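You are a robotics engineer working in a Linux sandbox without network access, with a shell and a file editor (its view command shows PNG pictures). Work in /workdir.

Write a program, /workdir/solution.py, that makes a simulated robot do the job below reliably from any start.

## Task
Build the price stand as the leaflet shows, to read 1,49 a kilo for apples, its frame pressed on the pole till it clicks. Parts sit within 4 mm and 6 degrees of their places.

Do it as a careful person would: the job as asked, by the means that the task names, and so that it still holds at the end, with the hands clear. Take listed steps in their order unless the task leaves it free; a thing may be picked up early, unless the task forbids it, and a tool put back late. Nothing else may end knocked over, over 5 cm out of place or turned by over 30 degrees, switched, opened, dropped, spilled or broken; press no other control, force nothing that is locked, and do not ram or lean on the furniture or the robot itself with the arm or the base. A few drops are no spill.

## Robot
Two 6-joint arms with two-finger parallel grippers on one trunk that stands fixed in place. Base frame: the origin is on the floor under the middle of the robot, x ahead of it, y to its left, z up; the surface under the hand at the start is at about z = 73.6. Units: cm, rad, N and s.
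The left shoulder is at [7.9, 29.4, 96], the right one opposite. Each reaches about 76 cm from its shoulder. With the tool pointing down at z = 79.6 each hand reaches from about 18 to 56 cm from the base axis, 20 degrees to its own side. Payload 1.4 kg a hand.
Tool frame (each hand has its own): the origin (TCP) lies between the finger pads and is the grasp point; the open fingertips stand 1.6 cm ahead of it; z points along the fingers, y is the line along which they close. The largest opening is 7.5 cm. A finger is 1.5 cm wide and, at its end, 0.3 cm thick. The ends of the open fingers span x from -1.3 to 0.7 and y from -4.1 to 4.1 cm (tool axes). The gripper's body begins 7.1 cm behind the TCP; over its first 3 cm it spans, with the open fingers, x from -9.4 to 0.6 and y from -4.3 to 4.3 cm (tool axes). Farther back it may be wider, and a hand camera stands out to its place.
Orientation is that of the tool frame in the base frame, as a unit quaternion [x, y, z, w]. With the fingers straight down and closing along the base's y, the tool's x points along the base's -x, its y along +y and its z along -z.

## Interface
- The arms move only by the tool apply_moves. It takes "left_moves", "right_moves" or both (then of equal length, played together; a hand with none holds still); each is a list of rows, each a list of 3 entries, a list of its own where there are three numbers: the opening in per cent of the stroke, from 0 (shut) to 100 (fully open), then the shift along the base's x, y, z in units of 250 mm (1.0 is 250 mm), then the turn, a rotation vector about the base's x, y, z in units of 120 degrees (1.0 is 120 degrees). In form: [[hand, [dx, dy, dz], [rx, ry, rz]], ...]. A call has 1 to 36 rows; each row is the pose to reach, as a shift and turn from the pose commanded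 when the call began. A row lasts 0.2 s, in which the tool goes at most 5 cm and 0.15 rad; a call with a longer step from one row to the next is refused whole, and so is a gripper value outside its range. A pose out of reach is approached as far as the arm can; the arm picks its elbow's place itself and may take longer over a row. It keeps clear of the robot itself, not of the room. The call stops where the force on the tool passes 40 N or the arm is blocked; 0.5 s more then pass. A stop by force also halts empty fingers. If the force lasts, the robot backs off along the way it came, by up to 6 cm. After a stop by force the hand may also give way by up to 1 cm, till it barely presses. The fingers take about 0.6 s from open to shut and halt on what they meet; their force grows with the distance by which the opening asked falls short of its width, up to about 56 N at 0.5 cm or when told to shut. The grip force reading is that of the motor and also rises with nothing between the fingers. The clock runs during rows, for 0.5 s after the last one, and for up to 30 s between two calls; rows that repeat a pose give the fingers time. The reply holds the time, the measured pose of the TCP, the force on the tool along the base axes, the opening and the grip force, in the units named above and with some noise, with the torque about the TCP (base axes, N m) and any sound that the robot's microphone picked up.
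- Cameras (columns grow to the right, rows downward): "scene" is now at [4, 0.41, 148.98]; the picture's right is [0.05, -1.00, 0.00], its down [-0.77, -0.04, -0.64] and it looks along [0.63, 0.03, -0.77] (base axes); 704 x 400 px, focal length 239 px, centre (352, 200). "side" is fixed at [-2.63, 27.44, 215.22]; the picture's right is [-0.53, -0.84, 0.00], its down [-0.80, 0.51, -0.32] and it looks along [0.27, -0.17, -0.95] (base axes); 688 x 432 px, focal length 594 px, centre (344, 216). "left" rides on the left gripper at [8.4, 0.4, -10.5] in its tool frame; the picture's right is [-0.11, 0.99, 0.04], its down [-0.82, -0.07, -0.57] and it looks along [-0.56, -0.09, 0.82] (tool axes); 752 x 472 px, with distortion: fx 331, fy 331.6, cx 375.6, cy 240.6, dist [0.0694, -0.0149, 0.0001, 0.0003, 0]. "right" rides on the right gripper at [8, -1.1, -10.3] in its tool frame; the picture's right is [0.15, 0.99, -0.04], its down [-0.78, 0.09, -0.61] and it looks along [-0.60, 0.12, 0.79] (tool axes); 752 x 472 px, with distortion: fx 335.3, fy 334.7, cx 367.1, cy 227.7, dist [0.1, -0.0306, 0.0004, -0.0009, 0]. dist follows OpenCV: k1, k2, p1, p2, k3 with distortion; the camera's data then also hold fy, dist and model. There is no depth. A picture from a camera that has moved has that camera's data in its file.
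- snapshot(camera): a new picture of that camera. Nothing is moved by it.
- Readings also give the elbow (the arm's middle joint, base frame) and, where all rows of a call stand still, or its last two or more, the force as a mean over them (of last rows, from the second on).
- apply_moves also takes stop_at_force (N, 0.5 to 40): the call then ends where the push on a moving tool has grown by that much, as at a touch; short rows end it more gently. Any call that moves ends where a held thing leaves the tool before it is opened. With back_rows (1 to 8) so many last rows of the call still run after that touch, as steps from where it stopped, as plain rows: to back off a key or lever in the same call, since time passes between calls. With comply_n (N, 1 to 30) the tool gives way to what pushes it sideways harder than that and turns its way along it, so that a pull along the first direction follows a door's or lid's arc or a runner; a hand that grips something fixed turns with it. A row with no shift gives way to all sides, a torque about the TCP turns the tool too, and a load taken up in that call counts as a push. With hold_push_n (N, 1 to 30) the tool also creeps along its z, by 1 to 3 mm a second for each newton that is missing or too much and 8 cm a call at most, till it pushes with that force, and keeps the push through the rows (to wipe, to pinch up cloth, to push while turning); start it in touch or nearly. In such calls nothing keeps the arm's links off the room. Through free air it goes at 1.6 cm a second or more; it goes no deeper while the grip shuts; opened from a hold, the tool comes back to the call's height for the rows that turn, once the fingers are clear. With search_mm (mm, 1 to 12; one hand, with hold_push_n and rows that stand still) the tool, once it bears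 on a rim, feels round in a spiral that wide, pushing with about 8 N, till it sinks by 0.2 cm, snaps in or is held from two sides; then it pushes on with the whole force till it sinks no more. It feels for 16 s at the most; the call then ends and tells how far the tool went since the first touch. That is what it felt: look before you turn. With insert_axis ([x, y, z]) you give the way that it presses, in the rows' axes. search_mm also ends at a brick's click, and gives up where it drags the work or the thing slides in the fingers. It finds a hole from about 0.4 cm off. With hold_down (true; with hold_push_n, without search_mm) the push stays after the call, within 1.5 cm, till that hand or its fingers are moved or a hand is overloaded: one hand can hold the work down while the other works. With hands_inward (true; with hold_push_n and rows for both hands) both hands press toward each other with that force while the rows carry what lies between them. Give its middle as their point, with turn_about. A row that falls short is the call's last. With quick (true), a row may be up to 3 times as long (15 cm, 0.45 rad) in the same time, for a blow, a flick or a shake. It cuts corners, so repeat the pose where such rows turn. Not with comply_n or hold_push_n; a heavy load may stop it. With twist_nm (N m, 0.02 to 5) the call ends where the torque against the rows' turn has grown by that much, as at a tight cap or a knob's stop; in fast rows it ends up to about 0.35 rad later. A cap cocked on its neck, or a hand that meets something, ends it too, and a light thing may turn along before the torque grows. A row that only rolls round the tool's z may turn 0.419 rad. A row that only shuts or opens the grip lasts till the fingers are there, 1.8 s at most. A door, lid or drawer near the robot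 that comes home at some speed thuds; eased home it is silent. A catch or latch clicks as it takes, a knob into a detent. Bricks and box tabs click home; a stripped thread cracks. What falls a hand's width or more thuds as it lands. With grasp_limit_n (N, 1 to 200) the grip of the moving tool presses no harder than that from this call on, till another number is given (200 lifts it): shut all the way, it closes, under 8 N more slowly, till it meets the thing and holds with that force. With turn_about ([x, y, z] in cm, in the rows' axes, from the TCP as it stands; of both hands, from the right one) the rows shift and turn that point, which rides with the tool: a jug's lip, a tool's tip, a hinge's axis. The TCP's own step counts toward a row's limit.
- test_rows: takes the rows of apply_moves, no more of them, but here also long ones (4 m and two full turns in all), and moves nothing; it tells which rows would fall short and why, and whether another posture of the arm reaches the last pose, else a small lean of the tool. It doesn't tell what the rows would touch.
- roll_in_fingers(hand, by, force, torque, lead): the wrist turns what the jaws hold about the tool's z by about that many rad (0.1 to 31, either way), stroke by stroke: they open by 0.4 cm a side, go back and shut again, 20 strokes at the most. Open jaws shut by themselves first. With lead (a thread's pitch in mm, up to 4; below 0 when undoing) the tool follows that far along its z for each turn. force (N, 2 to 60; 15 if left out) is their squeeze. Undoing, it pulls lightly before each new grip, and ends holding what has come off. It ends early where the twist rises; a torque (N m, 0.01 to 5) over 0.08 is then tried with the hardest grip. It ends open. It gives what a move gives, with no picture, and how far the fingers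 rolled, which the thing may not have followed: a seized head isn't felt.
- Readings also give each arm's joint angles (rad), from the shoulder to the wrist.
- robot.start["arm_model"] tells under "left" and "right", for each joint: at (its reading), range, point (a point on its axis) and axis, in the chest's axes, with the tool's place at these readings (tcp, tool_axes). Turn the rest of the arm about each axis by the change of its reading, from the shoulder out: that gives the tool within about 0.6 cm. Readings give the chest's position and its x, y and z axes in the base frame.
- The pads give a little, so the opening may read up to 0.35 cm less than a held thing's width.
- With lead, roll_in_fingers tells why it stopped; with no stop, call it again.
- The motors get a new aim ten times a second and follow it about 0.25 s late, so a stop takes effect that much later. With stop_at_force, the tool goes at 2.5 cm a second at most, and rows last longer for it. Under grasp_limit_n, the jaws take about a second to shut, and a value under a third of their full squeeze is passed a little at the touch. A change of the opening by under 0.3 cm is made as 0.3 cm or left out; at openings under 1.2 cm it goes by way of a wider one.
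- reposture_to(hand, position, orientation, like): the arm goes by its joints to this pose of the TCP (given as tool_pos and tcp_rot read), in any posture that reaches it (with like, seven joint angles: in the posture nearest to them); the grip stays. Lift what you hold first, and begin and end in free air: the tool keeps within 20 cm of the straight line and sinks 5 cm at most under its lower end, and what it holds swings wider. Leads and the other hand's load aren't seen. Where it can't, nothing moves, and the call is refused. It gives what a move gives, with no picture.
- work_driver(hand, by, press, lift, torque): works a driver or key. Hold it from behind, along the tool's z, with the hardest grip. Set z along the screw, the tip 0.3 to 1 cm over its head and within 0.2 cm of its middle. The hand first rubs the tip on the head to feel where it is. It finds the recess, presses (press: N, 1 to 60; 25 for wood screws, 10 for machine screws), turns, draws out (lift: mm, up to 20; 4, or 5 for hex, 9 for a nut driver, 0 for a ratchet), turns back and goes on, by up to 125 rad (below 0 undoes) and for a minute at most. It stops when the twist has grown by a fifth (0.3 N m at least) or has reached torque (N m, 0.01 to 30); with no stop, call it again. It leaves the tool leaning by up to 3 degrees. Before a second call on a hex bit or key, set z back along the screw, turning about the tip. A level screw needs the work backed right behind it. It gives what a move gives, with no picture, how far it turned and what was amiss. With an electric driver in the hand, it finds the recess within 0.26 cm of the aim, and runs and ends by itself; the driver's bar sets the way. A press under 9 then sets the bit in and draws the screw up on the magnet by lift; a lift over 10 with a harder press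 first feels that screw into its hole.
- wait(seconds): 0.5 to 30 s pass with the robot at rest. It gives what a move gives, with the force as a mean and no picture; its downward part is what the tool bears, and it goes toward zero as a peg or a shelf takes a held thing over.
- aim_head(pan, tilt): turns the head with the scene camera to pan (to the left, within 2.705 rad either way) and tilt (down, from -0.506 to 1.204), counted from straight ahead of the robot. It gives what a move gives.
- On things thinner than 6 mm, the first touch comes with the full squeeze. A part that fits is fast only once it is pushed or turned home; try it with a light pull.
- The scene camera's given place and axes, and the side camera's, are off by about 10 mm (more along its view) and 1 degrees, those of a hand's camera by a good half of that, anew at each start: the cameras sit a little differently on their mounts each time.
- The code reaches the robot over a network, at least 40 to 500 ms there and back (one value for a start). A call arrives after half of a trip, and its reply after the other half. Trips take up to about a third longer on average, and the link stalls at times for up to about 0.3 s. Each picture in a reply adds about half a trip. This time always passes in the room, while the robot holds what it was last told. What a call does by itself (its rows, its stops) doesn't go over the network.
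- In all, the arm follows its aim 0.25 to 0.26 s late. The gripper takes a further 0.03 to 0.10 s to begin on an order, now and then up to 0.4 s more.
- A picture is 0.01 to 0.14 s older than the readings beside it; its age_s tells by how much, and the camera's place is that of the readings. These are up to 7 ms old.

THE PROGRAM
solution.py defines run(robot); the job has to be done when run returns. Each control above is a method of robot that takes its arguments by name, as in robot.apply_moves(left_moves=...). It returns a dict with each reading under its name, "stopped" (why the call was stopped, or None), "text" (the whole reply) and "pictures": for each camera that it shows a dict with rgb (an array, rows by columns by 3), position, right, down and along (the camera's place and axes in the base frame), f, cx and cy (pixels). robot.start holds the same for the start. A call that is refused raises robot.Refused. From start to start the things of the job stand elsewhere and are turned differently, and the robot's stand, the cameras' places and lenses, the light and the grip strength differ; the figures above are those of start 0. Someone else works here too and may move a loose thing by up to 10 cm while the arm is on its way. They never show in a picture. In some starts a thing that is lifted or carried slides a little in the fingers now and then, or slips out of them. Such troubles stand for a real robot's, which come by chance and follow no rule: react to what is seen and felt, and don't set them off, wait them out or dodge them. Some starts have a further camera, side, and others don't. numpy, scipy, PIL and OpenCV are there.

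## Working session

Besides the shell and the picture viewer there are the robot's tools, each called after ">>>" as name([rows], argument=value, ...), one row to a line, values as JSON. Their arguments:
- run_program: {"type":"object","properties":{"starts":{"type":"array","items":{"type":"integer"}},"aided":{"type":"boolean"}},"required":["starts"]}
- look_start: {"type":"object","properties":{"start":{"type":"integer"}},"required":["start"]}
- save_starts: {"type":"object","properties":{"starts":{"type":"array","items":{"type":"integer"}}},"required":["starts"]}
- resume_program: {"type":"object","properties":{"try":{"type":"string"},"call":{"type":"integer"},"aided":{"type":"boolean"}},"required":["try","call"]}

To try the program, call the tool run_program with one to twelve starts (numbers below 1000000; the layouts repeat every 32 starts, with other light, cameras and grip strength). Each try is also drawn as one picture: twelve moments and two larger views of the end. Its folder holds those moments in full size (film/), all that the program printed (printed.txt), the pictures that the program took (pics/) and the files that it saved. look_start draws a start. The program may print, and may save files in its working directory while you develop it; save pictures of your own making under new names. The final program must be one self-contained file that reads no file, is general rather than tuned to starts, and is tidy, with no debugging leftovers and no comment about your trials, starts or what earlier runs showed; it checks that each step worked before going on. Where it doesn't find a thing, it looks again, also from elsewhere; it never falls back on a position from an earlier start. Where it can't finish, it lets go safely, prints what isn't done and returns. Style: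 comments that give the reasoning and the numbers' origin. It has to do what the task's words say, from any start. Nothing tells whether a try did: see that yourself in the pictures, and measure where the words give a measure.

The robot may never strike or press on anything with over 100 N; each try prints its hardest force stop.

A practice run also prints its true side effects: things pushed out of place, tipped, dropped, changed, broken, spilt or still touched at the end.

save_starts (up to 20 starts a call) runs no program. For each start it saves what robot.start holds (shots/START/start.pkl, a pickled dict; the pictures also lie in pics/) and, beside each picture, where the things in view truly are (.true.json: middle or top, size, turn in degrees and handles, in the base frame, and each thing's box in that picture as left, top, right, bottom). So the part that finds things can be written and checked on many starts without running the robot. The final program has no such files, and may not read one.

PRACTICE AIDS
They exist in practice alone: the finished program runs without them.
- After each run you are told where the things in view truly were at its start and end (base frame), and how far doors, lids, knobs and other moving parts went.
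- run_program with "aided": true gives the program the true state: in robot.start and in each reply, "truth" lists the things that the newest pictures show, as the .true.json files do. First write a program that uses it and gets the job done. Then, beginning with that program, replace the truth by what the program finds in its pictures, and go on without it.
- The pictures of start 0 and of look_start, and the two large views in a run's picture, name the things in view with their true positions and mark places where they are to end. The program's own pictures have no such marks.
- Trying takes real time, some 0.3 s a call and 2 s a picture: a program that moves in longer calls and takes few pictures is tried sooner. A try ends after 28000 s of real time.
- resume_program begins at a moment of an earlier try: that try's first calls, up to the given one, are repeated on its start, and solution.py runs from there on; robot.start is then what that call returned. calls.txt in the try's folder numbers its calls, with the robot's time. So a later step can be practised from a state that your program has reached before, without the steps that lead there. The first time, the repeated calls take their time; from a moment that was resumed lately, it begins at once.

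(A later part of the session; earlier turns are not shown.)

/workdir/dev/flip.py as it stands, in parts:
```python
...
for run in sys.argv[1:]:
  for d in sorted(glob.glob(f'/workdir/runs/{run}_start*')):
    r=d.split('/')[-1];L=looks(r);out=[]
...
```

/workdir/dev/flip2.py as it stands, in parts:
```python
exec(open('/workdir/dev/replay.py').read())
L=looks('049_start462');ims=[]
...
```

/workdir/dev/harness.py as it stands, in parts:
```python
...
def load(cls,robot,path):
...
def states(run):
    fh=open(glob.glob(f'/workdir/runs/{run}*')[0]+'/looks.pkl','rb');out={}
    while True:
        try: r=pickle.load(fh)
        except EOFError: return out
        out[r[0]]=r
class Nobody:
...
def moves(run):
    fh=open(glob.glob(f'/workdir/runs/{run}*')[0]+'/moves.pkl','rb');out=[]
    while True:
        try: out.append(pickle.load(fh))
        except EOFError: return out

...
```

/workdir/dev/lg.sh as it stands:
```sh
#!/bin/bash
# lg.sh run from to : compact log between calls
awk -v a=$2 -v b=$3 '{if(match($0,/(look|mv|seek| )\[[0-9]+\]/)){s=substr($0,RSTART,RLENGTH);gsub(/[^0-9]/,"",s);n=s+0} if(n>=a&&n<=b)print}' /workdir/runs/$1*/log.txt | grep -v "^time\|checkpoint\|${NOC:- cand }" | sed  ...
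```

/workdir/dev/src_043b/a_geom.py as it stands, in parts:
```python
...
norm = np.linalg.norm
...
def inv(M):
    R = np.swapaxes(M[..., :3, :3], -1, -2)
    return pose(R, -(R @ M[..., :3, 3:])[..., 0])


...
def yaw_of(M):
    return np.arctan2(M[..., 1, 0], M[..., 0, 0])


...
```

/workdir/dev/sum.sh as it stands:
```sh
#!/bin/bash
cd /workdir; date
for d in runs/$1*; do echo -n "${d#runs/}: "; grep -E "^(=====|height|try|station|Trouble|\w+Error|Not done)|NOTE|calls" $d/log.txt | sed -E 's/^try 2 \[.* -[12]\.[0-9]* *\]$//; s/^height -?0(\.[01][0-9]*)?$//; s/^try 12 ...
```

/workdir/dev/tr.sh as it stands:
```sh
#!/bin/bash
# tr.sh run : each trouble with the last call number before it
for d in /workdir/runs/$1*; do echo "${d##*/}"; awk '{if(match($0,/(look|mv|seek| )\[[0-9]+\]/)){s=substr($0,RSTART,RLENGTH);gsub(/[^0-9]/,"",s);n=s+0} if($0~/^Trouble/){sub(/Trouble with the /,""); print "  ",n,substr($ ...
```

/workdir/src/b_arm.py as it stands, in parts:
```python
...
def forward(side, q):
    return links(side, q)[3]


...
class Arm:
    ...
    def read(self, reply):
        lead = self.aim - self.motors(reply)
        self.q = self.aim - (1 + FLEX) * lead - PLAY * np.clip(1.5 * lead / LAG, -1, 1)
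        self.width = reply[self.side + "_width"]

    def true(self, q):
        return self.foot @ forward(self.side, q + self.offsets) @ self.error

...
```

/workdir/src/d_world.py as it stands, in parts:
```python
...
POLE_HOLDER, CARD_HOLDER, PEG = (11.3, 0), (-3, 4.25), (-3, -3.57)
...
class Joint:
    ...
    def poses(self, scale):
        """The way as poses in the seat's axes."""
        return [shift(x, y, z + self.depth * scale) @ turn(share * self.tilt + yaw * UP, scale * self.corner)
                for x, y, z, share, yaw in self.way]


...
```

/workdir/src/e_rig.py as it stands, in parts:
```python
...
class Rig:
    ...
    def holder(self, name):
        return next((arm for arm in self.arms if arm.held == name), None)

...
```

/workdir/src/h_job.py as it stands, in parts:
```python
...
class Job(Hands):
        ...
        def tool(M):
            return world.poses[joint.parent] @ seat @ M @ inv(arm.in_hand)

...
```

>>> run_program(starts=[486,487,488,490,494,497,499,500,503,505,510,511])

```text
start 486: the program ran to its end; ended at 603 s after 187 calls; force stops 0; side effects: none; picture: runs/051_start486/film.png
truly, at the start (base frame, cm): price stand foot middle [57.3, 9.1, 74.8], turned 59.0 degrees; square pole middle [53.9, 24.1, 78.7], turned -1.0 degrees; figure one tile middle [34.9, -20.4, 77.2], turned -106.0 degrees; figure four tile middle [42.7, -22.6, 77.2], turned -106.0 degrees; figure nine tile middle [38.7, -5.6, 77.2], turned -106.0 degrees; kilo tile middle [47.2, -8.0, 77.2], turned -106.0 degrees; apple card middle [58.3, 37.1, 80.7], turned -85.0 degrees; price frame middle [42.3, 10.8, 74.2], turned -68.0 degrees; figure seven tile middle [36.7, -13.0, 77.2], turned -106.0 degrees; figure six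 tile middle [45.1, -15.4, 77.2], turned -106.0 degrees; tile rack middle [40.9, -14.2, 74.6], turned -106.0 degrees; parts board middle [53.8, 33.5, 74.9], turned -85.0 degrees
truly, at the end (base frame, cm): price stand foot middle [32.2, 29.8, 74.8], turned 24.0 degrees; square pole middle [32.2, 29.9, 78.5], turned -66.0 degrees; figure one tile middle [34.9, -20.4, 77.2], turned -106.0 degrees; figure four tile middle [42.7, -22.6, 77.2], turned -106.0 degrees; figure nine tile middle [38.8, -5.6, 77.2], turned -106.0 degrees; kilo tile middle [46.9, -8.1, 77.2], turned -106.0 degrees; apple card middle [58.3, 37.1, 80.7], turned -85.0 degrees; price frame middle [36.7, 7.3, 77.0], turned 86.0 degrees

start 487: the program ran to its end; ended at 485 s after 146 calls; force stops 0; side effects: none; picture: runs/051_start487/film.png
truly, at the start (base frame, cm): price stand foot middle [56.3, -3.2, 74.9], turned 160.0 degrees; square pole middle [45.7, 19.9, 78.3], turned -124.0 degrees; figure one tile middle [50.1, -32.7, 77.0], turned -84.0 degrees; figure four tile middle [57.5, -31.7, 77.0], turned -83.0 degrees; figure nine tile middle [48.5, -19.2, 77.0], turned -83.0 degrees; kilo tile middle [55.7, -18.3, 77.0], turned -83.0 degrees; apple card middle [55.4, 30.2, 80.2], turned -116.0 degrees; price frame middle [39.4, -4.4, 74.4], turned 82.0 degrees; parts board middle [50.4, 29.5, 74.9], turned -116.0 degrees; figure seven tile middle [49.4, -25.9, 77.0], turned -83.0 degrees; tile rack middle [53.0, -25.5, 74.7], turned -83.0 degrees; figure six tile middle [56.6, -25.0, 77.0], turned -83.0 degrees
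truly, at the end (base frame, cm): price stand foot middle [33.3, -24.0, 74.9], turned 135.0 degrees; square pole middle [32.9, -13.3, 74.0], turned -47.0 degrees; figure one tile middle [50.8, -33.3, 77.0], turned -84.0 degrees; figure four tile middle [58.3, -32.5, 77.0], turned -84.0 degrees; figure nine tile middle [49.3, -19.8, 77.0], turned -84.0 degrees; kilo tile middle [56.9, -19.0, 77.0], turned -84.0 degrees; apple card middle [47.3, -18.0, 81.4], turned -123.0 degrees; price frame middle [39.4, -4.4, 74.4], turned 82.0 degrees; figure seven tile middle [50.1, -26.5, 77.0], turned -84.0 degrees

start 488: the program ran to its end; ended at 733 s after 309 calls; force stops 0; side effects: none; picture: runs/051_start488/film.png
truly, at the start (base frame, cm): price stand foot middle [48.5, -1.5, 76.2], turned -6.0 degrees; square pole middle [45.2, 15.5, 79.6], turned -23.0 degrees; figure one tile middle [38.8, -25.9, 78.4], turned -126.0 degrees; figure four tile middle [44.6, -30.1, 78.4], turned -126.0 degrees; figure nine tile middle [46.5, -15.1, 78.4], turned -126.0 degrees; kilo tile middle [52.4, -19.2, 78.4], turned -126.0 degrees; apple card middle [53.1, 26.9, 81.4], turned -107.0 degrees; price frame middle [37.9, 24.5, 76.4], turned 157.0 degrees; figure seven tile middle [42.7, -20.5, 78.4], turned -126.0 degrees; figure six tile middle [48.5, -24.6, 78.4], turned -126.0 degrees; tile rack middle [45.6, -22.6, 76.0], turned -126.0 degrees; parts board middle [48.3, 25.4, 76.3], turned -107.0 degrees
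truly, at the end (base frame, cm): price stand foot middle [27.4, 5.2, 76.2], turned 115.0 degrees; square pole middle [27.4, 5.1, 79.5], turned -64.0 degrees; figure one tile middle [24.2, 10.7, 87.2], turned -64.0 degrees; figure four tile middle [26.0, 6.9, 87.2], turned -64.0 degrees; figure nine tile middle [27.9, 3.1, 87.2], turned -64.0 degrees; kilo tile middle [29.7, -0.8, 87.2], turned -64.0 degrees; apple card middle [27.7, 5.3, 90.3], turned -64.0 degrees; price frame middle [27.4, 5.1, 85.4], turned -64.0 degrees; figure six tile middle [48.5, -24.7, 78.4], turned -125.0 degrees; figure seven tile middle [42.6, -20.4, 78.4], turned -125.0 degrees

start 490: the program ran to its end; ended at 927 s after 336 calls; force stops 0; side effects: none; picture: runs/051_start490/film.png
truly, at the start (base frame, cm): price stand foot middle [58.2, 8.3, 76.2], turned 134.0 degrees; square pole middle [47.2, 24.1, 80.1], turned -110.0 degrees; figure one tile middle [43.9, -26.1, 78.6], turned -79.0 degrees; figure four tile middle [51.8, -24.6, 78.6], turned -79.0 degrees; figure nine tile middle [41.1, -11.5, 78.6], turned -79.0 degrees; kilo tile middle [49.3, -9.9, 78.6], turned -79.0 degrees; apple card middle [55.3, 37.4, 82.1], turned -104.0 degrees; price frame middle [34.9, 24.9, 75.7], turned -108.0 degrees; figure seven tile middle [42.5, -18.8, 78.6], turned -79.0 degrees; parts board middle [50.0, 35.5, 76.3], turned -104.0 degrees; tile rack middle [46.5, -18.0, 76.0], turned -79.0 degrees; figure six tile middle [50.7, -17.2, 78.6], turned -79.0 degrees
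truly, at the end (base frame, cm): price stand foot middle [31.6, 3.0, 76.2], turned 84.0 degrees; square pole middle [31.6, 3.0, 79.9], turned 174.0 degrees; figure one tile middle [24.4, 3.2, 88.6], turned -6.0 degrees; figure four tile middle [29.1, 2.7, 88.6], turned -6.0 degrees; figure nine tile middle [33.9, 2.2, 88.6], turned -6.0 degrees; kilo tile middle [38.7, 1.8, 88.6], turned -6.0 degrees; apple card middle [31.6, 3.2, 92.1], turned -6.0 degrees; price frame middle [31.6, 3.0, 86.5], turned -6.0 degrees; parts board middle [50.0, 35.5, 76.3], turned -104.0 degrees

start 494: the program ran to its end; ended at 743 s after 302 calls; force stops 0; side effects: none; picture: runs/051_start494/film.png
truly, at the start (base frame, cm): price stand foot middle [37.5, 8.7, 75.4], turned 4.0 degrees; square pole middle [42.3, 21.1, 79.2], turned 92.0 degrees; figure one tile middle [37.6, -22.8, 77.8], turned -72.0 degrees; figure four tile middle [45.2, -20.3, 77.8], turned -72.0 degrees; figure nine tile middle [32.9, -8.8, 77.8], turned -72.0 degrees; kilo tile middle [40.9, -6.2, 77.8], turned -72.0 degrees; apple card middle [44.3, 36.2, 81.2], turned -82.0 degrees; price frame middle [31.9, 31.1, 75.4], turned 103.0 degrees; parts board middle [40.8, 32.6, 75.5], turned -82.0 degrees; figure seven tile middle [35.1, -15.8, 77.8], turned -72.0 degrees; figure six tile middle [43.2, -13.2, 77.8], turned -72.0 degrees; tile rack middle [39.1, -14.5, 75.2], turned -72.0 degrees; leaflet middle [64.6, 17.9, 87.0], turned -91.0 degrees
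truly, at the end (base frame, cm): price stand foot middle [28.6, 8.5, 75.4], turned -45.0 degrees; square pole middle [28.6, 8.5, 79.0], turned 46.0 degrees; figure one tile middle [23.2, 13.0, 87.6], turned -44.0 degrees; figure four tile middle [26.6, 9.8, 87.6], turned -44.0 degrees; figure nine tile middle [29.9, 6.5, 87.6], turned -44.0 degrees; kilo tile middle [33.3, 3.2, 87.6], turned -44.0 degrees; apple card middle [28.9, 8.8, 91.1], turned -44.0 degrees; price frame middle [28.6, 8.5, 85.6], turned -44.0 degrees; parts board middle [40.8, 32.6, 75.5], turned -82.0 degrees

start 497: the program ran to its end; ended at 788 s after 341 calls; force stops 0; side effects: none; picture: runs/051_start497/film.png
truly, at the start (base frame, cm): price stand foot middle [45.1, 5.5, 75.8], turned -105.0 degrees; square pole middle [57.1, 21.4, 79.5], turned 1.0 degrees; figure one tile middle [39.4, -24.4, 78.1], turned -64.0 degrees; figure four tile middle [46.6, -20.9, 78.1], turned -64.0 degrees; figure nine tile middle [33.1, -11.3, 78.1], turned -64.0 degrees; kilo tile middle [40.4, -7.8, 78.1], turned -64.0 degrees; apple card middle [63.0, 35.3, 81.5], turned -96.0 degrees; price frame middle [48.0, 32.5, 75.9], turned -120.0 degrees; figure seven tile middle [36.2, -17.8, 78.1], turned -64.0 degrees; figure six tile middle [43.5, -14.4, 78.1], turned -64.0 degrees; tile rack middle [40.0, -16.0, 75.6], turned -64.0 degrees; parts board middle [58.2, 32.7, 75.9], turned -96.0 degrees
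truly, at the end (base frame, cm): price stand foot middle [45.1, 5.5, 75.8], turned -105.0 degrees; square pole middle [45.1, 5.5, 79.3], turned -15.0 degrees; figure one tile middle [38.3, 6.8, 87.8], turned -16.0 degrees; figure four tile middle [42.7, 5.6, 87.8], turned -16.0 degrees; figure nine tile middle [47.2, 4.3, 87.8], turned -16.0 degrees; kilo tile middle [51.7, 3.0, 87.8], turned -16.0 degrees; apple card middle [45.2, 5.8, 91.2], turned -16.0 degrees; price frame middle [45.1, 5.5, 85.8], turned -16.0 degrees; figure seven tile middle [36.2, -17.9, 78.1], turned -64.0 degrees

start 499: the program ran to its end; ended at 793 s after 320 calls; force stops 0; side effects: none; picture: runs/051_start499/film.png
truly, at the start (base frame, cm): price stand foot middle [57.9, -0.6, 75.7], turned 98.0 degrees; square pole middle [57.8, 22.5, 79.1], turned -64.0 degrees; figure one tile middle [40.2, -26.2, 77.8], turned -120.0 degrees; figure four tile middle [46.6, -29.9, 77.8], turned -120.0 degrees; figure nine tile middle [46.8, -14.6, 77.8], turned -119.0 degrees; kilo tile middle [53.3, -18.4, 77.8], turned -120.0 degrees; apple card middle [53.4, 32.9, 80.9], turned -70.0 degrees; price frame middle [38.9, 12.9, 75.2], turned -138.0 degrees; figure seven tile middle [43.5, -20.4, 77.8], turned -120.0 degrees; tile rack middle [46.6, -22.2, 75.5], turned -120.0 degrees; figure six tile middle [49.9, -24.1, 77.8], turned -120.0 degrees; parts board middle [53.6, 28.8, 75.8], turned -61.0 degrees
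truly, at the end (base frame, cm): price stand foot middle [32.2, -10.6, 75.7], turned 44.0 degrees; square pole middle [32.2, -10.7, 78.9], turned -136.0 degrees; figure one tile middle [27.5, -6.4, 86.7], turned -46.0 degrees; figure four tile middle [30.4, -9.4, 86.7], turned -46.0 degrees; figure nine tile middle [33.3, -12.5, 86.7], turned -46.0 degrees; kilo tile middle [36.4, -15.6, 86.7], turned -46.0 degrees; apple card middle [61.1, 38.3, 74.8], turned -61.0 degrees; price frame middle [32.2, -10.7, 84.8], turned -46.0 degrees

start 500: the program ran to its end; ended at 785 s after 339 calls; force stops 0; side effects: none; picture: runs/051_start500/film.png
truly, at the start (base frame, cm): price stand foot middle [46.8, 7.9, 76.0], turned -95.0 degrees; square pole middle [47.9, 30.2, 79.9], turned 152.0 degrees; figure one tile middle [45.5, -26.5, 78.4], turned -82.0 degrees; figure four tile middle [53.6, -25.4, 78.4], turned -82.0 degrees; figure nine tile middle [43.4, -11.4, 78.4], turned -82.0 degrees; kilo tile middle [51.8, -10.2, 78.4], turned -82.0 degrees; apple card middle [59.3, 38.0, 81.9], turned -122.0 degrees; price frame middle [42.1, 46.3, 75.9], turned 18.0 degrees; figure seven tile middle [44.4, -18.9, 78.4], turned -82.0 degrees; tile rack middle [48.5, -18.4, 75.7], turned -82.0 degrees; figure six tile middle [52.9, -17.8, 78.4], turned -82.0 degrees; parts board middle [53.6, 37.8, 76.1], turned -122.0 degrees; leaflet middle [72.4, -1.0, 87.5], turned -88.0 degrees
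truly, at the end (base frame, cm): price stand foot middle [27.2, -11.9, 76.0], turned -95.0 degrees; square pole middle [27.2, -11.9, 79.7], turned 86.0 degrees; figure one tile middle [19.9, -11.9, 88.6], turned -4.0 degrees; figure four tile middle [24.7, -12.2, 88.6], turned -4.0 degrees; figure nine tile middle [29.6, -12.6, 88.6], turned -4.0 degrees; kilo tile middle [34.5, -12.9, 88.6], turned -4.0 degrees; apple card middle [27.2, -11.5, 92.1], turned -4.0 degrees; price frame middle [27.2, -11.9, 86.5], turned -4.0 degrees; parts board middle [53.6, 37.8, 76.1], turned -122.0 degrees

start 503: the program ran to its end; ended at 715 s after 289 calls; force stops 0; side effects: none; picture: runs/051_start503/film.png
truly, at the start (base frame, cm): price stand foot middle [35.7, 6.3, 75.5], turned -176.0 degrees; square pole middle [45.3, 35.0, 79.1], turned 45.0 degrees; figure one tile middle [50.0, -6.4, 77.7], turned -96.0 degrees; figure four tile middle [57.5, -7.2, 77.7], turned -96.0 degrees; figure nine tile middle [51.5, 7.5, 77.7], turned -96.0 degrees; kilo tile middle [59.0, 6.7, 77.7], turned -96.0 degrees; apple card middle [39.8, 47.1, 81.0], turned -51.0 degrees; price frame middle [34.5, 30.0, 75.5], turned 69.0 degrees; parts board middle [38.4, 43.5, 75.6], turned -51.0 degrees; figure seven tile middle [50.8, 0.5, 77.7], turned -96.0 degrees; tile rack middle [54.5, 0.1, 75.3], turned -96.0 degrees; figure six tile middle [58.3, -0.3, 77.7], turned -96.0 degrees; leaflet middle [72.5, 21.5, 87.2], turned -81.0 degrees
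truly, at the end (base frame, cm): price stand foot middle [35.7, 6.3, 75.5], turned -176.0 degrees; square pole middle [35.7, 6.3, 78.9], turned -84.0 degrees; figure one tile middle [34.5, 12.9, 87.0], turned -84.0 degrees; figure four tile middle [35.0, 8.5, 87.0], turned -84.0 degrees; figure nine tile middle [35.5, 4.1, 87.0], turned -84.0 degrees; kilo tile middle [35.9, -0.4, 87.0], turned -84.0 degrees; apple card middle [45.2, 50.5, 75.9], turned -51.0 degrees; price frame middle [35.7, 6.3, 85.1], turned -84.0 degrees; parts board middle [38.4, 43.5, 75.6], turned -51.0 degrees

start 505: the program ran to its end; ended at 1004 s after 382 calls; force stops 0; side effects: none; picture: runs/051_start505/film.png
truly, at the start (base frame, cm): price stand foot middle [40.7, 9.7, 76.0], turned -117.0 degrees; square pole middle [52.5, 23.0, 79.5], turned 160.0 degrees; figure one tile middle [38.8, -28.0, 78.2], turned -84.0 degrees; figure four tile middle [46.2, -27.2, 78.2], turned -84.0 degrees; figure nine tile middle [37.3, -14.4, 78.2], turned -84.0 degrees; kilo tile middle [44.7, -13.6, 78.2], turned -84.0 degrees; apple card middle [60.9, 34.6, 81.3], turned -108.0 degrees; price frame middle [34.0, 47.2, 75.5], turned 100.0 degrees; figure seven tile middle [38.1, -21.2, 78.2], turned -84.0 degrees; figure six tile middle [45.4, -20.4, 78.2], turned -84.0 degrees; tile rack middle [41.7, -20.8, 75.8], turned -84.0 degrees; parts board middle [55.9, 33.2, 76.1], turned -108.0 degrees
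truly, at the end (base frame, cm): price stand foot middle [27.7, -1.8, 76.0], turned -95.0 degrees; square pole middle [27.7, -1.8, 79.3], turned 85.0 degrees; figure one tile middle [21.2, -1.8, 87.3], turned -5.0 degrees; figure four tile middle [25.5, -2.2, 87.3], turned -5.0 degrees; figure nine tile middle [29.8, -2.5, 87.3], turned -5.0 degrees; kilo tile middle [34.3, -2.8, 87.3], turned -5.0 degrees; apple card middle [27.7, -1.6, 90.5], turned -5.0 degrees; price frame middle [27.7, -1.8, 85.4], turned -5.0 degrees; figure seven tile middle [38.4, -21.2, 78.2], turned -83.0 degrees

start 510: the program ran to its end; ended at 1024 s after 464 calls; force stops 0; side effects: none; picture: runs/051_start510/film.png
truly, at the start (base frame, cm): price stand foot middle [48.9, 5.4, 76.6], turned -101.0 degrees; square pole middle [57.9, 24.0, 80.4], turned 105.0 degrees; figure one tile middle [45.8, -26.8, 78.9], turned -71.0 degrees; figure four tile middle [53.4, -24.1, 78.9], turned -71.0 degrees; figure nine tile middle [40.9, -12.7, 78.9], turned -71.0 degrees; kilo tile middle [48.8, -9.9, 78.9], turned -71.0 degrees; apple card middle [60.5, 39.3, 82.4], turned -82.0 degrees; price frame middle [46.4, 27.8, 76.7], turned -20.0 degrees; figure seven tile middle [43.4, -19.7, 78.9], turned -71.0 degrees; figure six tile middle [51.2, -17.0, 78.9], turned -71.0 degrees; tile rack middle [47.2, -18.4, 76.3], turned -71.0 degrees; parts board middle [56.3, 35.6, 76.7], turned -82.0 degrees
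truly, at the end (base frame, cm): price stand foot middle [33.0, -34.5, 76.6], turned -44.0 degrees; square pole middle [33.0, -34.6, 80.2], turned 46.0 degrees; figure one tile middle [27.4, -30.0, 88.9], turned -44.0 degrees; figure four tile middle [30.8, -33.3, 88.9], turned -44.0 degrees; figure nine tile middle [34.3, -36.6, 88.9], turned -44.0 degrees; kilo tile middle [37.7, -39.9, 88.9], turned -44.0 degrees; apple card middle [33.2, -34.4, 92.4], turned -44.0 degrees; price frame middle [33.0, -34.6, 86.8], turned -44.0 degrees; figure seven tile middle [43.2, -19.7, 78.9], turned -71.0 degrees; parts board middle [55.4, 36.4, 76.7], turned -98.0 degrees

start 511: the program ran to its end; ended at 780 s after 335 calls; force stops 0; side effects: none; picture: runs/051_start511/film.png
truly, at the start (base frame, cm): price stand foot middle [58.0, -5.4, 75.6], turned 124.0 degrees; square pole middle [55.2, 16.5, 79.5], turned 106.0 degrees; figure one tile middle [47.3, -35.4, 78.0], turned -88.0 degrees; figure four tile middle [55.4, -35.2, 78.0], turned -88.0 degrees; figure nine tile middle [46.8, -20.5, 78.0], turned -88.0 degrees; kilo tile middle [55.1, -20.2, 78.0], turned -88.0 degrees; apple card middle [53.6, 32.0, 81.5], turned -67.0 degrees; price frame middle [40.8, 16.8, 75.7], turned 56.0 degrees; figure seven tile middle [47.1, -27.9, 78.0], turned -88.0 degrees; tile rack middle [51.1, -27.8, 75.4], turned -88.0 degrees; figure six tile middle [55.4, -27.7, 78.0], turned -88.0 degrees; parts board middle [50.6, 27.3, 75.8], turned -67.0 degrees
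truly, at the end (base frame, cm): price stand foot middle [35.2, -12.2, 75.6], turned 134.0 degrees; square pole middle [35.2, -12.2, 79.3], turned 45.0 degrees; figure one tile middle [29.7, -7.5, 88.1], turned -45.0 degrees; figure four tile middle [33.1, -10.8, 88.1], turned -45.0 degrees; figure nine tile middle [36.5, -14.2, 88.1], turned -45.0 degrees; kilo tile middle [39.9, -17.6, 88.1], turned -45.0 degrees; apple card middle [35.5, -11.9, 91.5], turned -45.0 degrees; price frame middle [35.2, -12.2, 86.0], turned -45.0 degrees; figure seven tile middle [47.2, -28.0, 78.0], turned -88.0 degrees; parts board middle [50.0, 27.8, 75.8], turned -72.0 degrees
```

```bash
cd /workdir && dev/sum.sh 051 | cut -c1-700
```

```text
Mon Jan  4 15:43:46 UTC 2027
051_start486: |su |fo |po |fr ! the frame and the pole can't be seen where expected |fr ! the frame and the pole can't be seen where expected |fr ! the frame and the pole can't be seen where expected |fr ! the frame and the pole can't be seen where expected |fr ! the frame and the pole can't be seen where expected |fr ! the frame and the pole can't be seen where expected |fr ! the frame and the pole can't be seen where expected Not done: frame, tile one, tile four, tile nine, tile kilo, card, check time 906 calls 187 
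051_start487: |su |fo |po ! the pole and the foot can't be seen where expected |po ! the pole and the foot can't be seen where expected |po ! the pole and the foot can't be seen where expected |po ! the pole and the foot can't be seen where expected |po ! the pole and the foot can't be seen where expected |po ! the pole and the foot can't be seen where expected |po ! the pole and the foot can't be seen where expected Not done: pole, frame, tile one, tile four, tile nine, tile kilo, card, check time 762 calls 146 
051_start488: |su |fo |po |fr |on |fo |ni |ki |ca |ch height -0.25 time 1065 calls 309 
051_start490: |su |fo |po |fr try 2 [-0.01 0.01 -0.97] |on |fo |ni |ki try 2 [-0.29 -0.12 0.18] |ca try 2 [ 0.04 -0.02 -3.08] |ch time 1143 calls 336 
051_start494: |su |fo |po |fr |on |fo |ni |ki |ca |ch time 1003 calls 302 
051_start497: |su |fo |po |fr try 2 [ 0.02 1.58 -0.24] |on |fo |ni |ki |ca |ch time 1076 calls 341 
051_start499: |su |fo |po try 2 [0.08 1.29 0.06] |fr try 17 |on |fo |ni |ki |ca ! the card can't be seen where expected |ca ! no hand can reach the card |ca ! no hand can reach the card |ca ! no hand can reach the card |ca ! no hand can reach the card |ca ! no hand can reach the card |ca ! no hand can reach the card Not done: card, check time 1095 calls 320 
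051_start500: |su |fo |po |fr ! the frame can't be seen where expected |fr |on |fo |ni |ki |ca |ch time 1093 calls 339 
051_start503: |su |fo |po |fr |on |fo |ni |ki |ca ! the card can't be seen where expected |ca ! no hand can reach the card |ca ! no hand can reach the card |ca ! no hand can reach the card |ca ! no hand can reach the card |ca ! no hand can reach the card |ca ! no hand can reach the card Not done: card, check time 1008 calls 289 
051_start505: |su |fo |po |fr  [84] ['stopped in row 7 (left hand): the held thing left the tool; the commanded pose is now the measured one']  [85] reposture_to: NOTE ['stopped (left hand): the held thing left the tool; the commanded pose is now the measured one'] ! the left arm was stopped (stopped in row 7 (left hand): the held thing left the tool; the commanded pose is now the measured one |fr  [106] ['stopped in row 11 (left hand): the held thing left the tool; the commanded pose is now the measured one'] ! the left arm was stopped (stopped in row 11 (left hand): the held thing left the tool; the commanded pose is now the measured on |fr |on |fo |ni |ki |ca height -0.25 |ch time 1307 ca
051_start510: |su |fo |po  [55] ['stopped in row 36 (left hand): the arm was blocked; the commanded pose is now the measured one'] ! the left arm was stopped (stopped in row 36 (left hand): the arm was blocked; the commanded pose is now the measured one) |po  [62] ['stopped in row 17 (left hand): the arm was blocked; the commanded pose is now the measured one']  [65] ['left hand out of reach, approached as far as the arm can: row 2 (row 2: joint 3, 4 at its end (1 is at the shoulder); shor  [70] ['left hand out of reach, approached as far as the arm can: row 8 (row 8: joint 3 at its end (1 is at the shoulder); short b ! the left arm was stopped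 (out of reach) |po  [74] ['left hand out of rea
051_start511: |su |fo |po ! the pole didn't come up as it should |po |fr |on |fo |ni |ki |ca |ch time 1044 calls 335 
```

```bash
cd /workdir && dev/tr.sh 051 | cut -c1-110 | awk '/^051/{n=0;print;next} n++<3'; dev/lg.sh 051_start487 10 62 200 | grep -v "seek\|figure\|settle"
```

```text
051_start486
   107 frame: the frame and the pole can't be seen where expected
   118 frame: the frame and the pole can't be seen where expected
   129 frame: the frame and the pole can't be seen where expected
051_start487
   63 pole: the pole and the foot can't be seen where expected
   75 pole: the pole and the foot can't be seen where expected
   86 pole: the pole and the foot can't be seen where expected
051_start488
051_start490
051_start494
051_start497
051_start499
   289 card: the card can't be seen where expected
   294 card: no hand can reach the card
   299 card: no hand can reach the card
051_start500
   67 frame: the frame can't be seen where expected
051_start503
   257 card: the card can't be seen where expected
   263 card: no hand can reach the card
   268 card: no hand can reach the card
051_start505
   85 frame: the left arm was stopped (stopped in row 7 (left hand): the hel
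   106 frame: the left arm was stopped (stopped in row 11 (left hand): the he
051_start510
   55 pole: the left arm was stopped (stopped in row 36 (left hand): the arm
   70 pole: the left arm was stopped (out of reach)
   82 pole: the left arm was stopped (out of reach)
051_start511
   53 pole: the pole didn't come up as it should
 look[10] r S[0.6] rack:0.6 dr[0.3 0.0 -1.2 -1.4 -0.1 -0.6] d_rack[-0.0 0.0 -0. -0.0 0.0 -0.0]
===== foot
 mv[11] l travel 26.2 miss [-0. 0.0 -0.0] F [1.4, 0.1, -2.1]
 mv[12] r travel 31.9 miss [0. 0.0 -0.1] F [-3.4, -4.5, 0.7]
 look[13] r S[0.7] foot:0.8 dr[0.0 -0.2 0.4 0.6 0.1 -0.5] d_foot[-0.1 -0.1 -0.0 -0.0 0.0 -0.1]
 mv[14] r trace 1.9 miss [-0.0 -0.2 -0.3] F [-4.2, -3.4, 0.7]
 look[15] r S[0.7] foot:0.8 dr[-0. 0.0 -0.0 -0.0 0.1 -0.0] d_foot[0.0 0.0 -0. 0.0 -0. -0.1]
 mv[16] r trace 3.3 miss [-0.0 -0.2 -0.1] F [-3.9, -3.0, 1.6]
 look[17] r S[0.7] foot:0.8 dr[0.0 -0.0 0.0 -0.0 -0.0 0.0] d_foot[-0.0 0.0 0. -0.0 -0. -0.1]
 mv[21] r grip 0.0 miss [-0.0 0.0 0.0] F [-2.4, -0.3, 0.6] w2.44
 mv[23] r trace 4.0 miss [-0.3 -0.3 -0.5] F [0.1, -0.4, -10.8]
 look[24] r S[0.8] foot:0.8 dr[-0. 0. 0. -0. -0. 0.] d_foot[0. 0.0 0. 0.1 -0.2 -0.2]
 mv[25] r travel 30.1 miss [-0.0 0.1 -0.0] F [1.9, 1.1, -9.2]
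 look[26] r S[0.8] foot:0.9 dr[-0. 0. 0. -0. -0. 0.] d_foot[-0. -0.0 -0. -0.0 -0.0 0.0]
 mv[27] r trace 4.9 miss [-0.6 -0.0 0.6] F [-7.3, 1.1, 13.3]
 mv[28] r grip 0.0 miss [0.0 0.1 0.0] F [-4.1, -0.4, 9.4] w2.44
 mv[30] r grip 0.0 miss [-0.0 0.0 -0.] F [-0.8, -0.1, 1.0] w5.44
 mv[32] r trace 5.0 miss [-0. 0.1 -0.0] F [-0.2, -0.7, -2.4]
 look[33] r S[0.8] foot:0.9 dr[-0.0 -0.1 -0.1 0.1 -0.1 0.3] d_foot[-0.0 0.0 -0. -0. -0. 0.1]
===== pole
 mv[34] r travel 39.7 miss [-0.0 0.1 -0.2] F [0.7, 1.5, -1.7]
 mv[35] l travel 39.5 miss [0.0 0.1 -0.0] F [0.6, 1.6, 1.2]
 look[36] l S[0.7] board:0.6 card:0.9 pole:0.7 dl[0.0 0.1 -0.0 -0.0 0.3 -0.0] d_pole[0.0 0.0 -0. -1.2 -0.1 0.5]
 mv[37] l trace 2.8 miss [-0.1 0.0 -0.2] F [-1.7, 0.6, 1.2]
 look[38] l S[0.7] board:0.7 card:0.9 pole:0.7 dl[-0.0 0.0 0.0 -0.0 0.2 0.1] d_pole[0.0 -0.1 -0. -0.4 0.2 -0.2]
 mv[39] l trace 3.3 miss [0.1 0.1 -0.0] F [-2.1, 1.5, 1.1]
 look[40] l S[0.7] board:0.7 card:0.9 pole:0.7 dl[0. -0.0 -0.0 -0.0 0.0 -0.0] d_pole[-0.0 0. 0.0 -0.4 -0.0 0.3]
 mv[42] l grip 0.0 miss [-0. -0.0 0.0] F [-1.1, 0.2, 0.3] w1.24
 mv[44] l trace 3.5 miss [-1.1 0.2 -1.3] F [-0.8, 0.2, -4.5]
 look[45] l S[0.34, 0.4] pole:0.5 board:0.4 card:0.6 dl[0.8 0.1 0.7 -1.2 1.1 1.2] d_pole[-0.3 -0.2 -1.1 -1.4 2.1 -0.0]
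 mv[46] l travel 46.3 miss [-0.3 0.0 -0.2] F [-1.1, 4.0, 0.5]
 mv[47] r travel 28.5 miss [-0.4 0.3 -0.2] F [-0.8, -0.1, 1.4]
 look[49] l+r S[0.51, 0.5] foot:0.56/0.4 pole:0.69/0.9 dl[0.4 -0.1 -0.0 -0.2 0.1 -0.4] dr[0.2 0.0 -0.1 -0.8 0.5 -0.2] d_pole[0.1 -0.3 -0.2 -0.5 -0.1 0.3] d_foot[-0. 0.0 0. -0.0 0. -0.1]
off [0.4 -0.6 5.4 -0.0 -1.0 0.0]
 mv[50] l trace 2.7 miss [0.0 -0.2 0.6] F [-2.7, 4.9, 2.3]
 look[52] l+r S[0.51, 0.5] foot:0.60/0.4 pole:0.75/0.7 dl[-0.0 -0.0 -0.0 0.1 -0.2 0.3] dr[0.0 -0. 0.0 0.0 -0.1 0.0] d_pole[0.0 0.0 0.0 0.2 0.3 -0.3] d_foot[-0.0 -0.0 -0. -0.0 0. 0.1]
off [0.2 0.3 3.5 1.0 0.1 -0.4]
 mv[61] l trace 2.7 miss [1.0 -1.2 2.5] F [-1.6, 5.5, 6.0]
```

View /workdir/runs/051_start487/film.png

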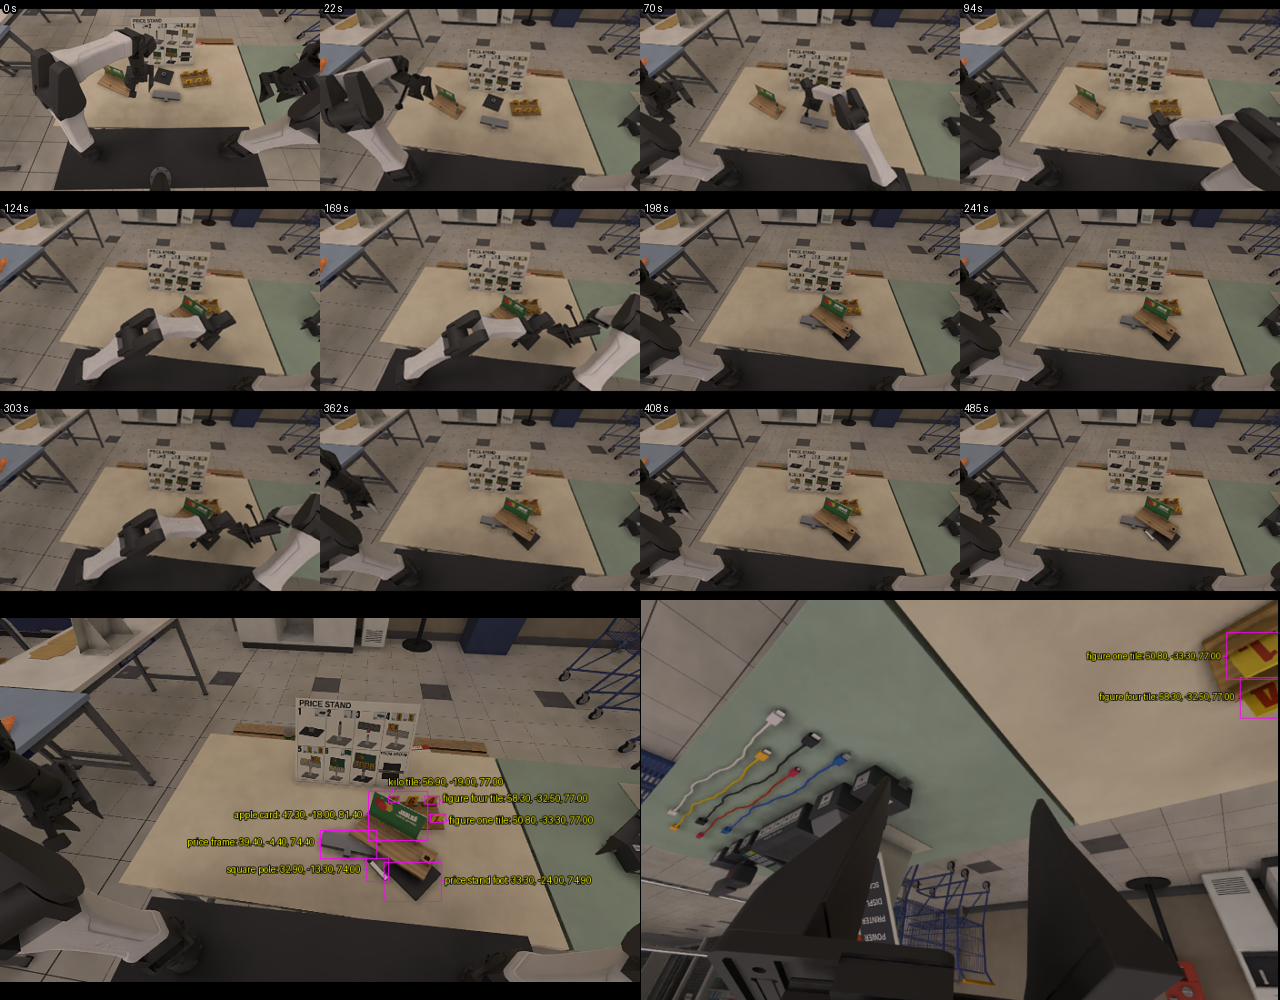

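```bash
cd /workdir && cat > dev/poles.py <<'EOF'
exec(open('/workdir/dev/replay.py').read())
for run in sys.argv[1:]:
  for d in sorted(glob.glob(f'/workdir/runs/{run}_start*')):
    r=d.split('/')[-1];S=states(r);prev=None;MV=moves(r)
    for n,rec in S.items():
        if n>90: break
        g=load(Job,Nobody(),rec[1]);a=g.holder('pole')
        if a and prev is not None and not prev.holder('pole') and prev.world.rests['pole'][0]=='board':
            B=prev.world.poses['board'];P=inv(B)@prev.world.poses['pole']
            if norm(P[:2,3]/g.world.scale-POLE_HOLDER)<1:
                m=[m for m in MV if m[0]<=n][-1];Q=inv(B)@a.true(m[2])@a.in_hand
                f=lambda M:'yaw %5.1f tilt %4.1f %4.1f'%((np.degrees(yaw_of(M))+45)%90-45,*np.degrees(M[:2,2]))
                print(r.replace('_start','/'),f(P),'|',f(Q),'| pitch %3.0f'%np.degrees(np.arccos(-a.tool[2,2])),'miss',(forward(a.side,m[4])-forward(a.side,m[3][-1]))[:3,3].round(1),'w%.2f'%(a.width/g.world.scale))
        prev=g
EOF
python3 dev/poles.py 044 046 049 051; dev/lg.sh 051_start511 44 72 200 | grep -v "seek\|figure\|settle"
```

```text
044/391 yaw  -9.5 tilt -0.4 -0.2 | yaw  -9.8 tilt -0.3  0.2 | pitch  15 miss [-0.   0.1 -0.3] w1.30
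044/394 yaw  -9.4 tilt -0.6 -0.1 | yaw  -8.6 tilt -1.1  1.0 | pitch  15 miss [-0.1 -0.  -0.1] w1.29
044/396 yaw   5.2 tilt -0.3  0.0 | yaw   4.7 tilt -0.0  0.4 | pitch  14 miss [-0.1  0.  -0.2] w1.30
044/399 yaw   6.0 tilt -0.1  0.5 | yaw   6.8 tilt -0.5  1.4 | pitch  14 miss [-0.1 -0.  -0.2] w1.29
044/400 yaw  -8.0 tilt  0.1  0.2 | yaw  -6.9 tilt -0.3  0.7 | pitch  14 miss [-0.   0.  -0.2] w1.35
044/401 yaw   4.3 tilt -0.1  0.8 | yaw   4.2 tilt -0.4  1.0 | pitch  29 miss [-0.3  0.1 -0.4] w1.29
044/409 yaw  -3.3 tilt -0.1  0.2 | yaw  -3.2 tilt -0.5  0.6 | pitch  14 miss [ 0.1  0.  -0.2] w1.28
044/411 yaw  -0.6 tilt -0.4  0.6 | yaw   0.3 tilt -0.5  1.1 | pitch  29 miss [-0.2  0.1 -0.4] w1.29
046/416 yaw  -7.3 tilt -0.4 -0.3 | yaw  -5.9 tilt  0.0  1.0 | pitch  14 miss [-0.2 -0.  -0.2] w1.30
046/417 yaw   5.9 tilt -0.6  0.9 | yaw   6.8 tilt -0.5  0.7 | pitch  28 miss [ 0.   0.  -0.1] w1.31
046/418 yaw  -8.0 tilt -0.8 -0.0 | yaw  -7.4 tilt -0.3  0.4 | pitch  16 miss [-0.1 -0.  -0.1] w1.33
046/419 yaw  -4.0 tilt -0.2 -0.0 | yaw  -2.9 tilt -0.4  0.9 | pitch  28 miss [-0.1 -0.  -0.2] w1.29
046/421 yaw  -1.9 tilt -0.3 -0.2 | yaw  -1.9 tilt -0.6  1.4 | pitch  30 miss [-0.2  0.1 -0.4] w1.36
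046/424 yaw  -9.1 tilt -0.4 -1.0 | yaw  -8.4 tilt -0.3 -0.2 | pitch  15 miss [-0.  0. -0.] w1.26
046/425 yaw   0.2 tilt  0.4 -0.1 | yaw   1.0 tilt -0.1  0.1 | pitch  15 miss [-0.1  0.1 -0.3] w1.29
046/426 yaw  -9.9 tilt -0.7 -0.2 | yaw -10.5 tilt -1.1  0.1 | pitch  15 miss [-0.2 -0.  -0.3] w1.30
046/431 yaw   6.2 tilt -0.7  0.9 | yaw   5.2 tilt -1.0  1.5 | pitch  14 miss [-0.1  0.  -0.2] w1.27
046/433 yaw   2.8 tilt -0.3  1.6 | yaw   2.9 tilt  0.1  2.0 | pitch  28 miss [-0.2  0.  -0.4] w1.28
049/459 yaw   5.0 tilt -0.5  0.6 | yaw   5.6 tilt -0.4  0.6 | pitch  15 miss [-0.2 -0.1 -0. ] w1.30
049/461 yaw -11.6 tilt -0.7 -0.2 | yaw -10.5 tilt -0.0  0.3 | pitch  14 miss [-0.2  0.  -0.3] w1.33
049/462 yaw  -6.3 tilt -0.4  0.5 | yaw  -6.3 tilt -0.4  1.0 | pitch  15 miss [-0.1 -0.  -0.3] w1.31
049/466 yaw  -6.4 tilt -0.5  0.7 | yaw  -5.1 tilt -0.4  1.3 | pitch  14 miss [-0.1 -0.1 -0.1] w1.32
049/469 yaw   1.3 tilt -0.5  2.1 | yaw   0.9 tilt -0.8  1.1 | pitch  43 miss [-0.2  0.2 -0.5] w1.28
049/470 yaw   3.7 tilt -0.1  0.1 | yaw   4.7 tilt -0.4  0.8 | pitch  14 miss [-0.1 -0.  -0.2] w1.29
049/471 yaw   4.5 tilt -0.5  0.6 | yaw   3.6 tilt  0.1  0.7 | pitch  29 miss [-0.  -0.1 -0.1] w1.33
049/472 yaw  -2.3 tilt -0.5 -0.4 | yaw  -0.5 tilt -0.8  1.1 | pitch  14 miss [-0.1  0.  -0.2] w1.32
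049/476 yaw  -1.5 tilt  0.2  0.1 | yaw  -1.4 tilt  0.3 -0.1 | pitch   1 miss [-0.2  0.1 -0.1] w1.29
049/477 yaw   4.4 tilt -0.5  0.6 | yaw   5.6 tilt -0.7  1.0 | pitch  15 miss [-0.1  0.  -0.1] w1.27
049/479 yaw -11.6 tilt -0.4 -1.1 | yaw -12.0 tilt -0.5 -1.2 | pitch  28 miss [-1.3  0.2 -2.1] w1.30
051/487 yaw -11.0 tilt -0.2 -0.3 | yaw -10.9 tilt -0.7  0.2 | pitch  43 miss [-1.2  0.2 -1.4] w1.32
051/488 yaw  -6.9 tilt -0.6  0.1 | yaw  -7.1 tilt -0.6  0.9 | pitch  15 miss [-0.2 -0.  -0.3] w1.26
051/490 yaw  -9.3 tilt -0.6  0.4 | yaw  -9.2 tilt -0.9  0.9 | pitch  14 miss [-0.1 -0.  -0.3] w1.27
051/494 yaw  -8.6 tilt -0.8 -0.4 | yaw  -7.1 tilt -0.5  0.9 | pitch  14 miss [-0.2 -0.  -0.2] w1.30
051/497 yaw   4.9 tilt -0.6  1.3 | yaw   5.4 tilt  0.1  1.4 | pitch  28 miss [-0.1 -0.  -0.5] w1.28
051/503 yaw   3.9 tilt -0.3  1.0 | yaw   4.4 tilt -0.2  1.3 | pitch  29 miss [-0.2 -0.1 -0.1] w1.28
051/505 yaw  -6.7 tilt -1.0  0.4 | yaw  -5.6 tilt -1.4  1.0 | pitch  14 miss [-0.1 -0.  -0.3] w1.30
051/510 yaw   5.8 tilt -0.2  2.1 | yaw   6.0 tilt -0.2  1.5 | pitch  57 miss [-0.1 -0.  -0.4] w1.31
051/511 yaw  -5.3 tilt  0.7  5.4 | yaw  -4.5 tilt  0.4  5.9 | pitch  24 miss [-0.2  0.1 -0.4] w1.30
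 mv[45] l grip 0.0 miss [-0.0 0.0 -0.] F [0.9, -0.1, 1.5] w1.36
 mv[47] l trace 3.5 miss [-1. 0.0 -1.9] F [-0.8, -0.4, -5.4]
 mv[48] l trace 1.8 miss [-1.3 0.0 -0.0] F [-2.3, -0.9, 6.5]
 mv[49] l grip 0.0 miss [0.0 -0.0 0.0] F [0.1, -1.2, 6.1] w1.36
 mv[51] l grip 0.0 miss [-0.0 -0.0 0.0] F [1.7, -0.6, 1.1] w3.36
 mv[53] l trace 5.0 miss [0. 0.1 -0.2] F [4.6, -1.4, -1.2]
Trouble with the pole: the pole didn't come up as it should
===== pole
 mv[54] l trace 5.0 miss [0.0 0.0 -0.1] F [0.1, 0.9, -1.6]
 mv[55] l travel 46.4 miss [-0.0 0.1 -0.0] F [2.5, 1.9, 2.4]
 mv[58] l travel 49.5 miss [0.0 -0.0 -0.1] F [-4.8, 4.1, 0.1]
 look[59] l S[0.7] foot:0.9 board:0.7 rack:0.4 dl[-0.1 0.4 0.1 -0. 0.9 0.2]
 mv[60] l travel 1.8 miss [-0.2 -0.1 -0.1] F [4.7, -2.1, -0.3]
 look[61] l S[0.7] board:0.7 card:0.7 pole:0.8 dl[0.0 -0.0 0.2 -0.0 0.0 -0.0] d_pole[0.0 -0.0 0. -0.9 -0.8 1.6]
 mv[62] l trace 2.5 miss [-0.2 -0.0 -0.1] F [-4.3, 0.3, 0.2]
 look[63] l S[0.7] board:0.7 card:0.8 pole:0.8 dl[-0.0 0. -0.0 -0.0 -0.1 0.1] d_pole[0.0 -0.0 -0.0 -0.2 -0.2 1.0]
 mv[64] l trace 3.6 miss [-0.2 -0.0 -0.] F [-5.1, 1.8, 0.5]
 look[65] l S[0.7] board:0.7 card:0.6 pole:0.7 dl[-0.0 -0.0 -0.0 0.0 0.1 -0.0] d_pole[-0. -0.0 0. -0.5 -0.0 0.6]
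 mv[68] l grip 0.0 miss [-0.0 -0. -0.0] F [-1.2, 0.1, 0.2] w1.36
 mv[70] l trace 3.5 miss [-0.2 0.1 -0.4] F [-1.3, 0.5, -3.0]
 look[71] l S[0.7] pole:0.8 board:0.6 card:0.7 dl[0.0 0.0 -0.0 -0.1 0.0 0.0] d_pole[-0.0 0.8 0.1 5.0 0.3 0.0]
 mv[72] l travel 34.6 miss [-0.3 0.1 -0.3] F [0.7, -0.3, -1.8]
```

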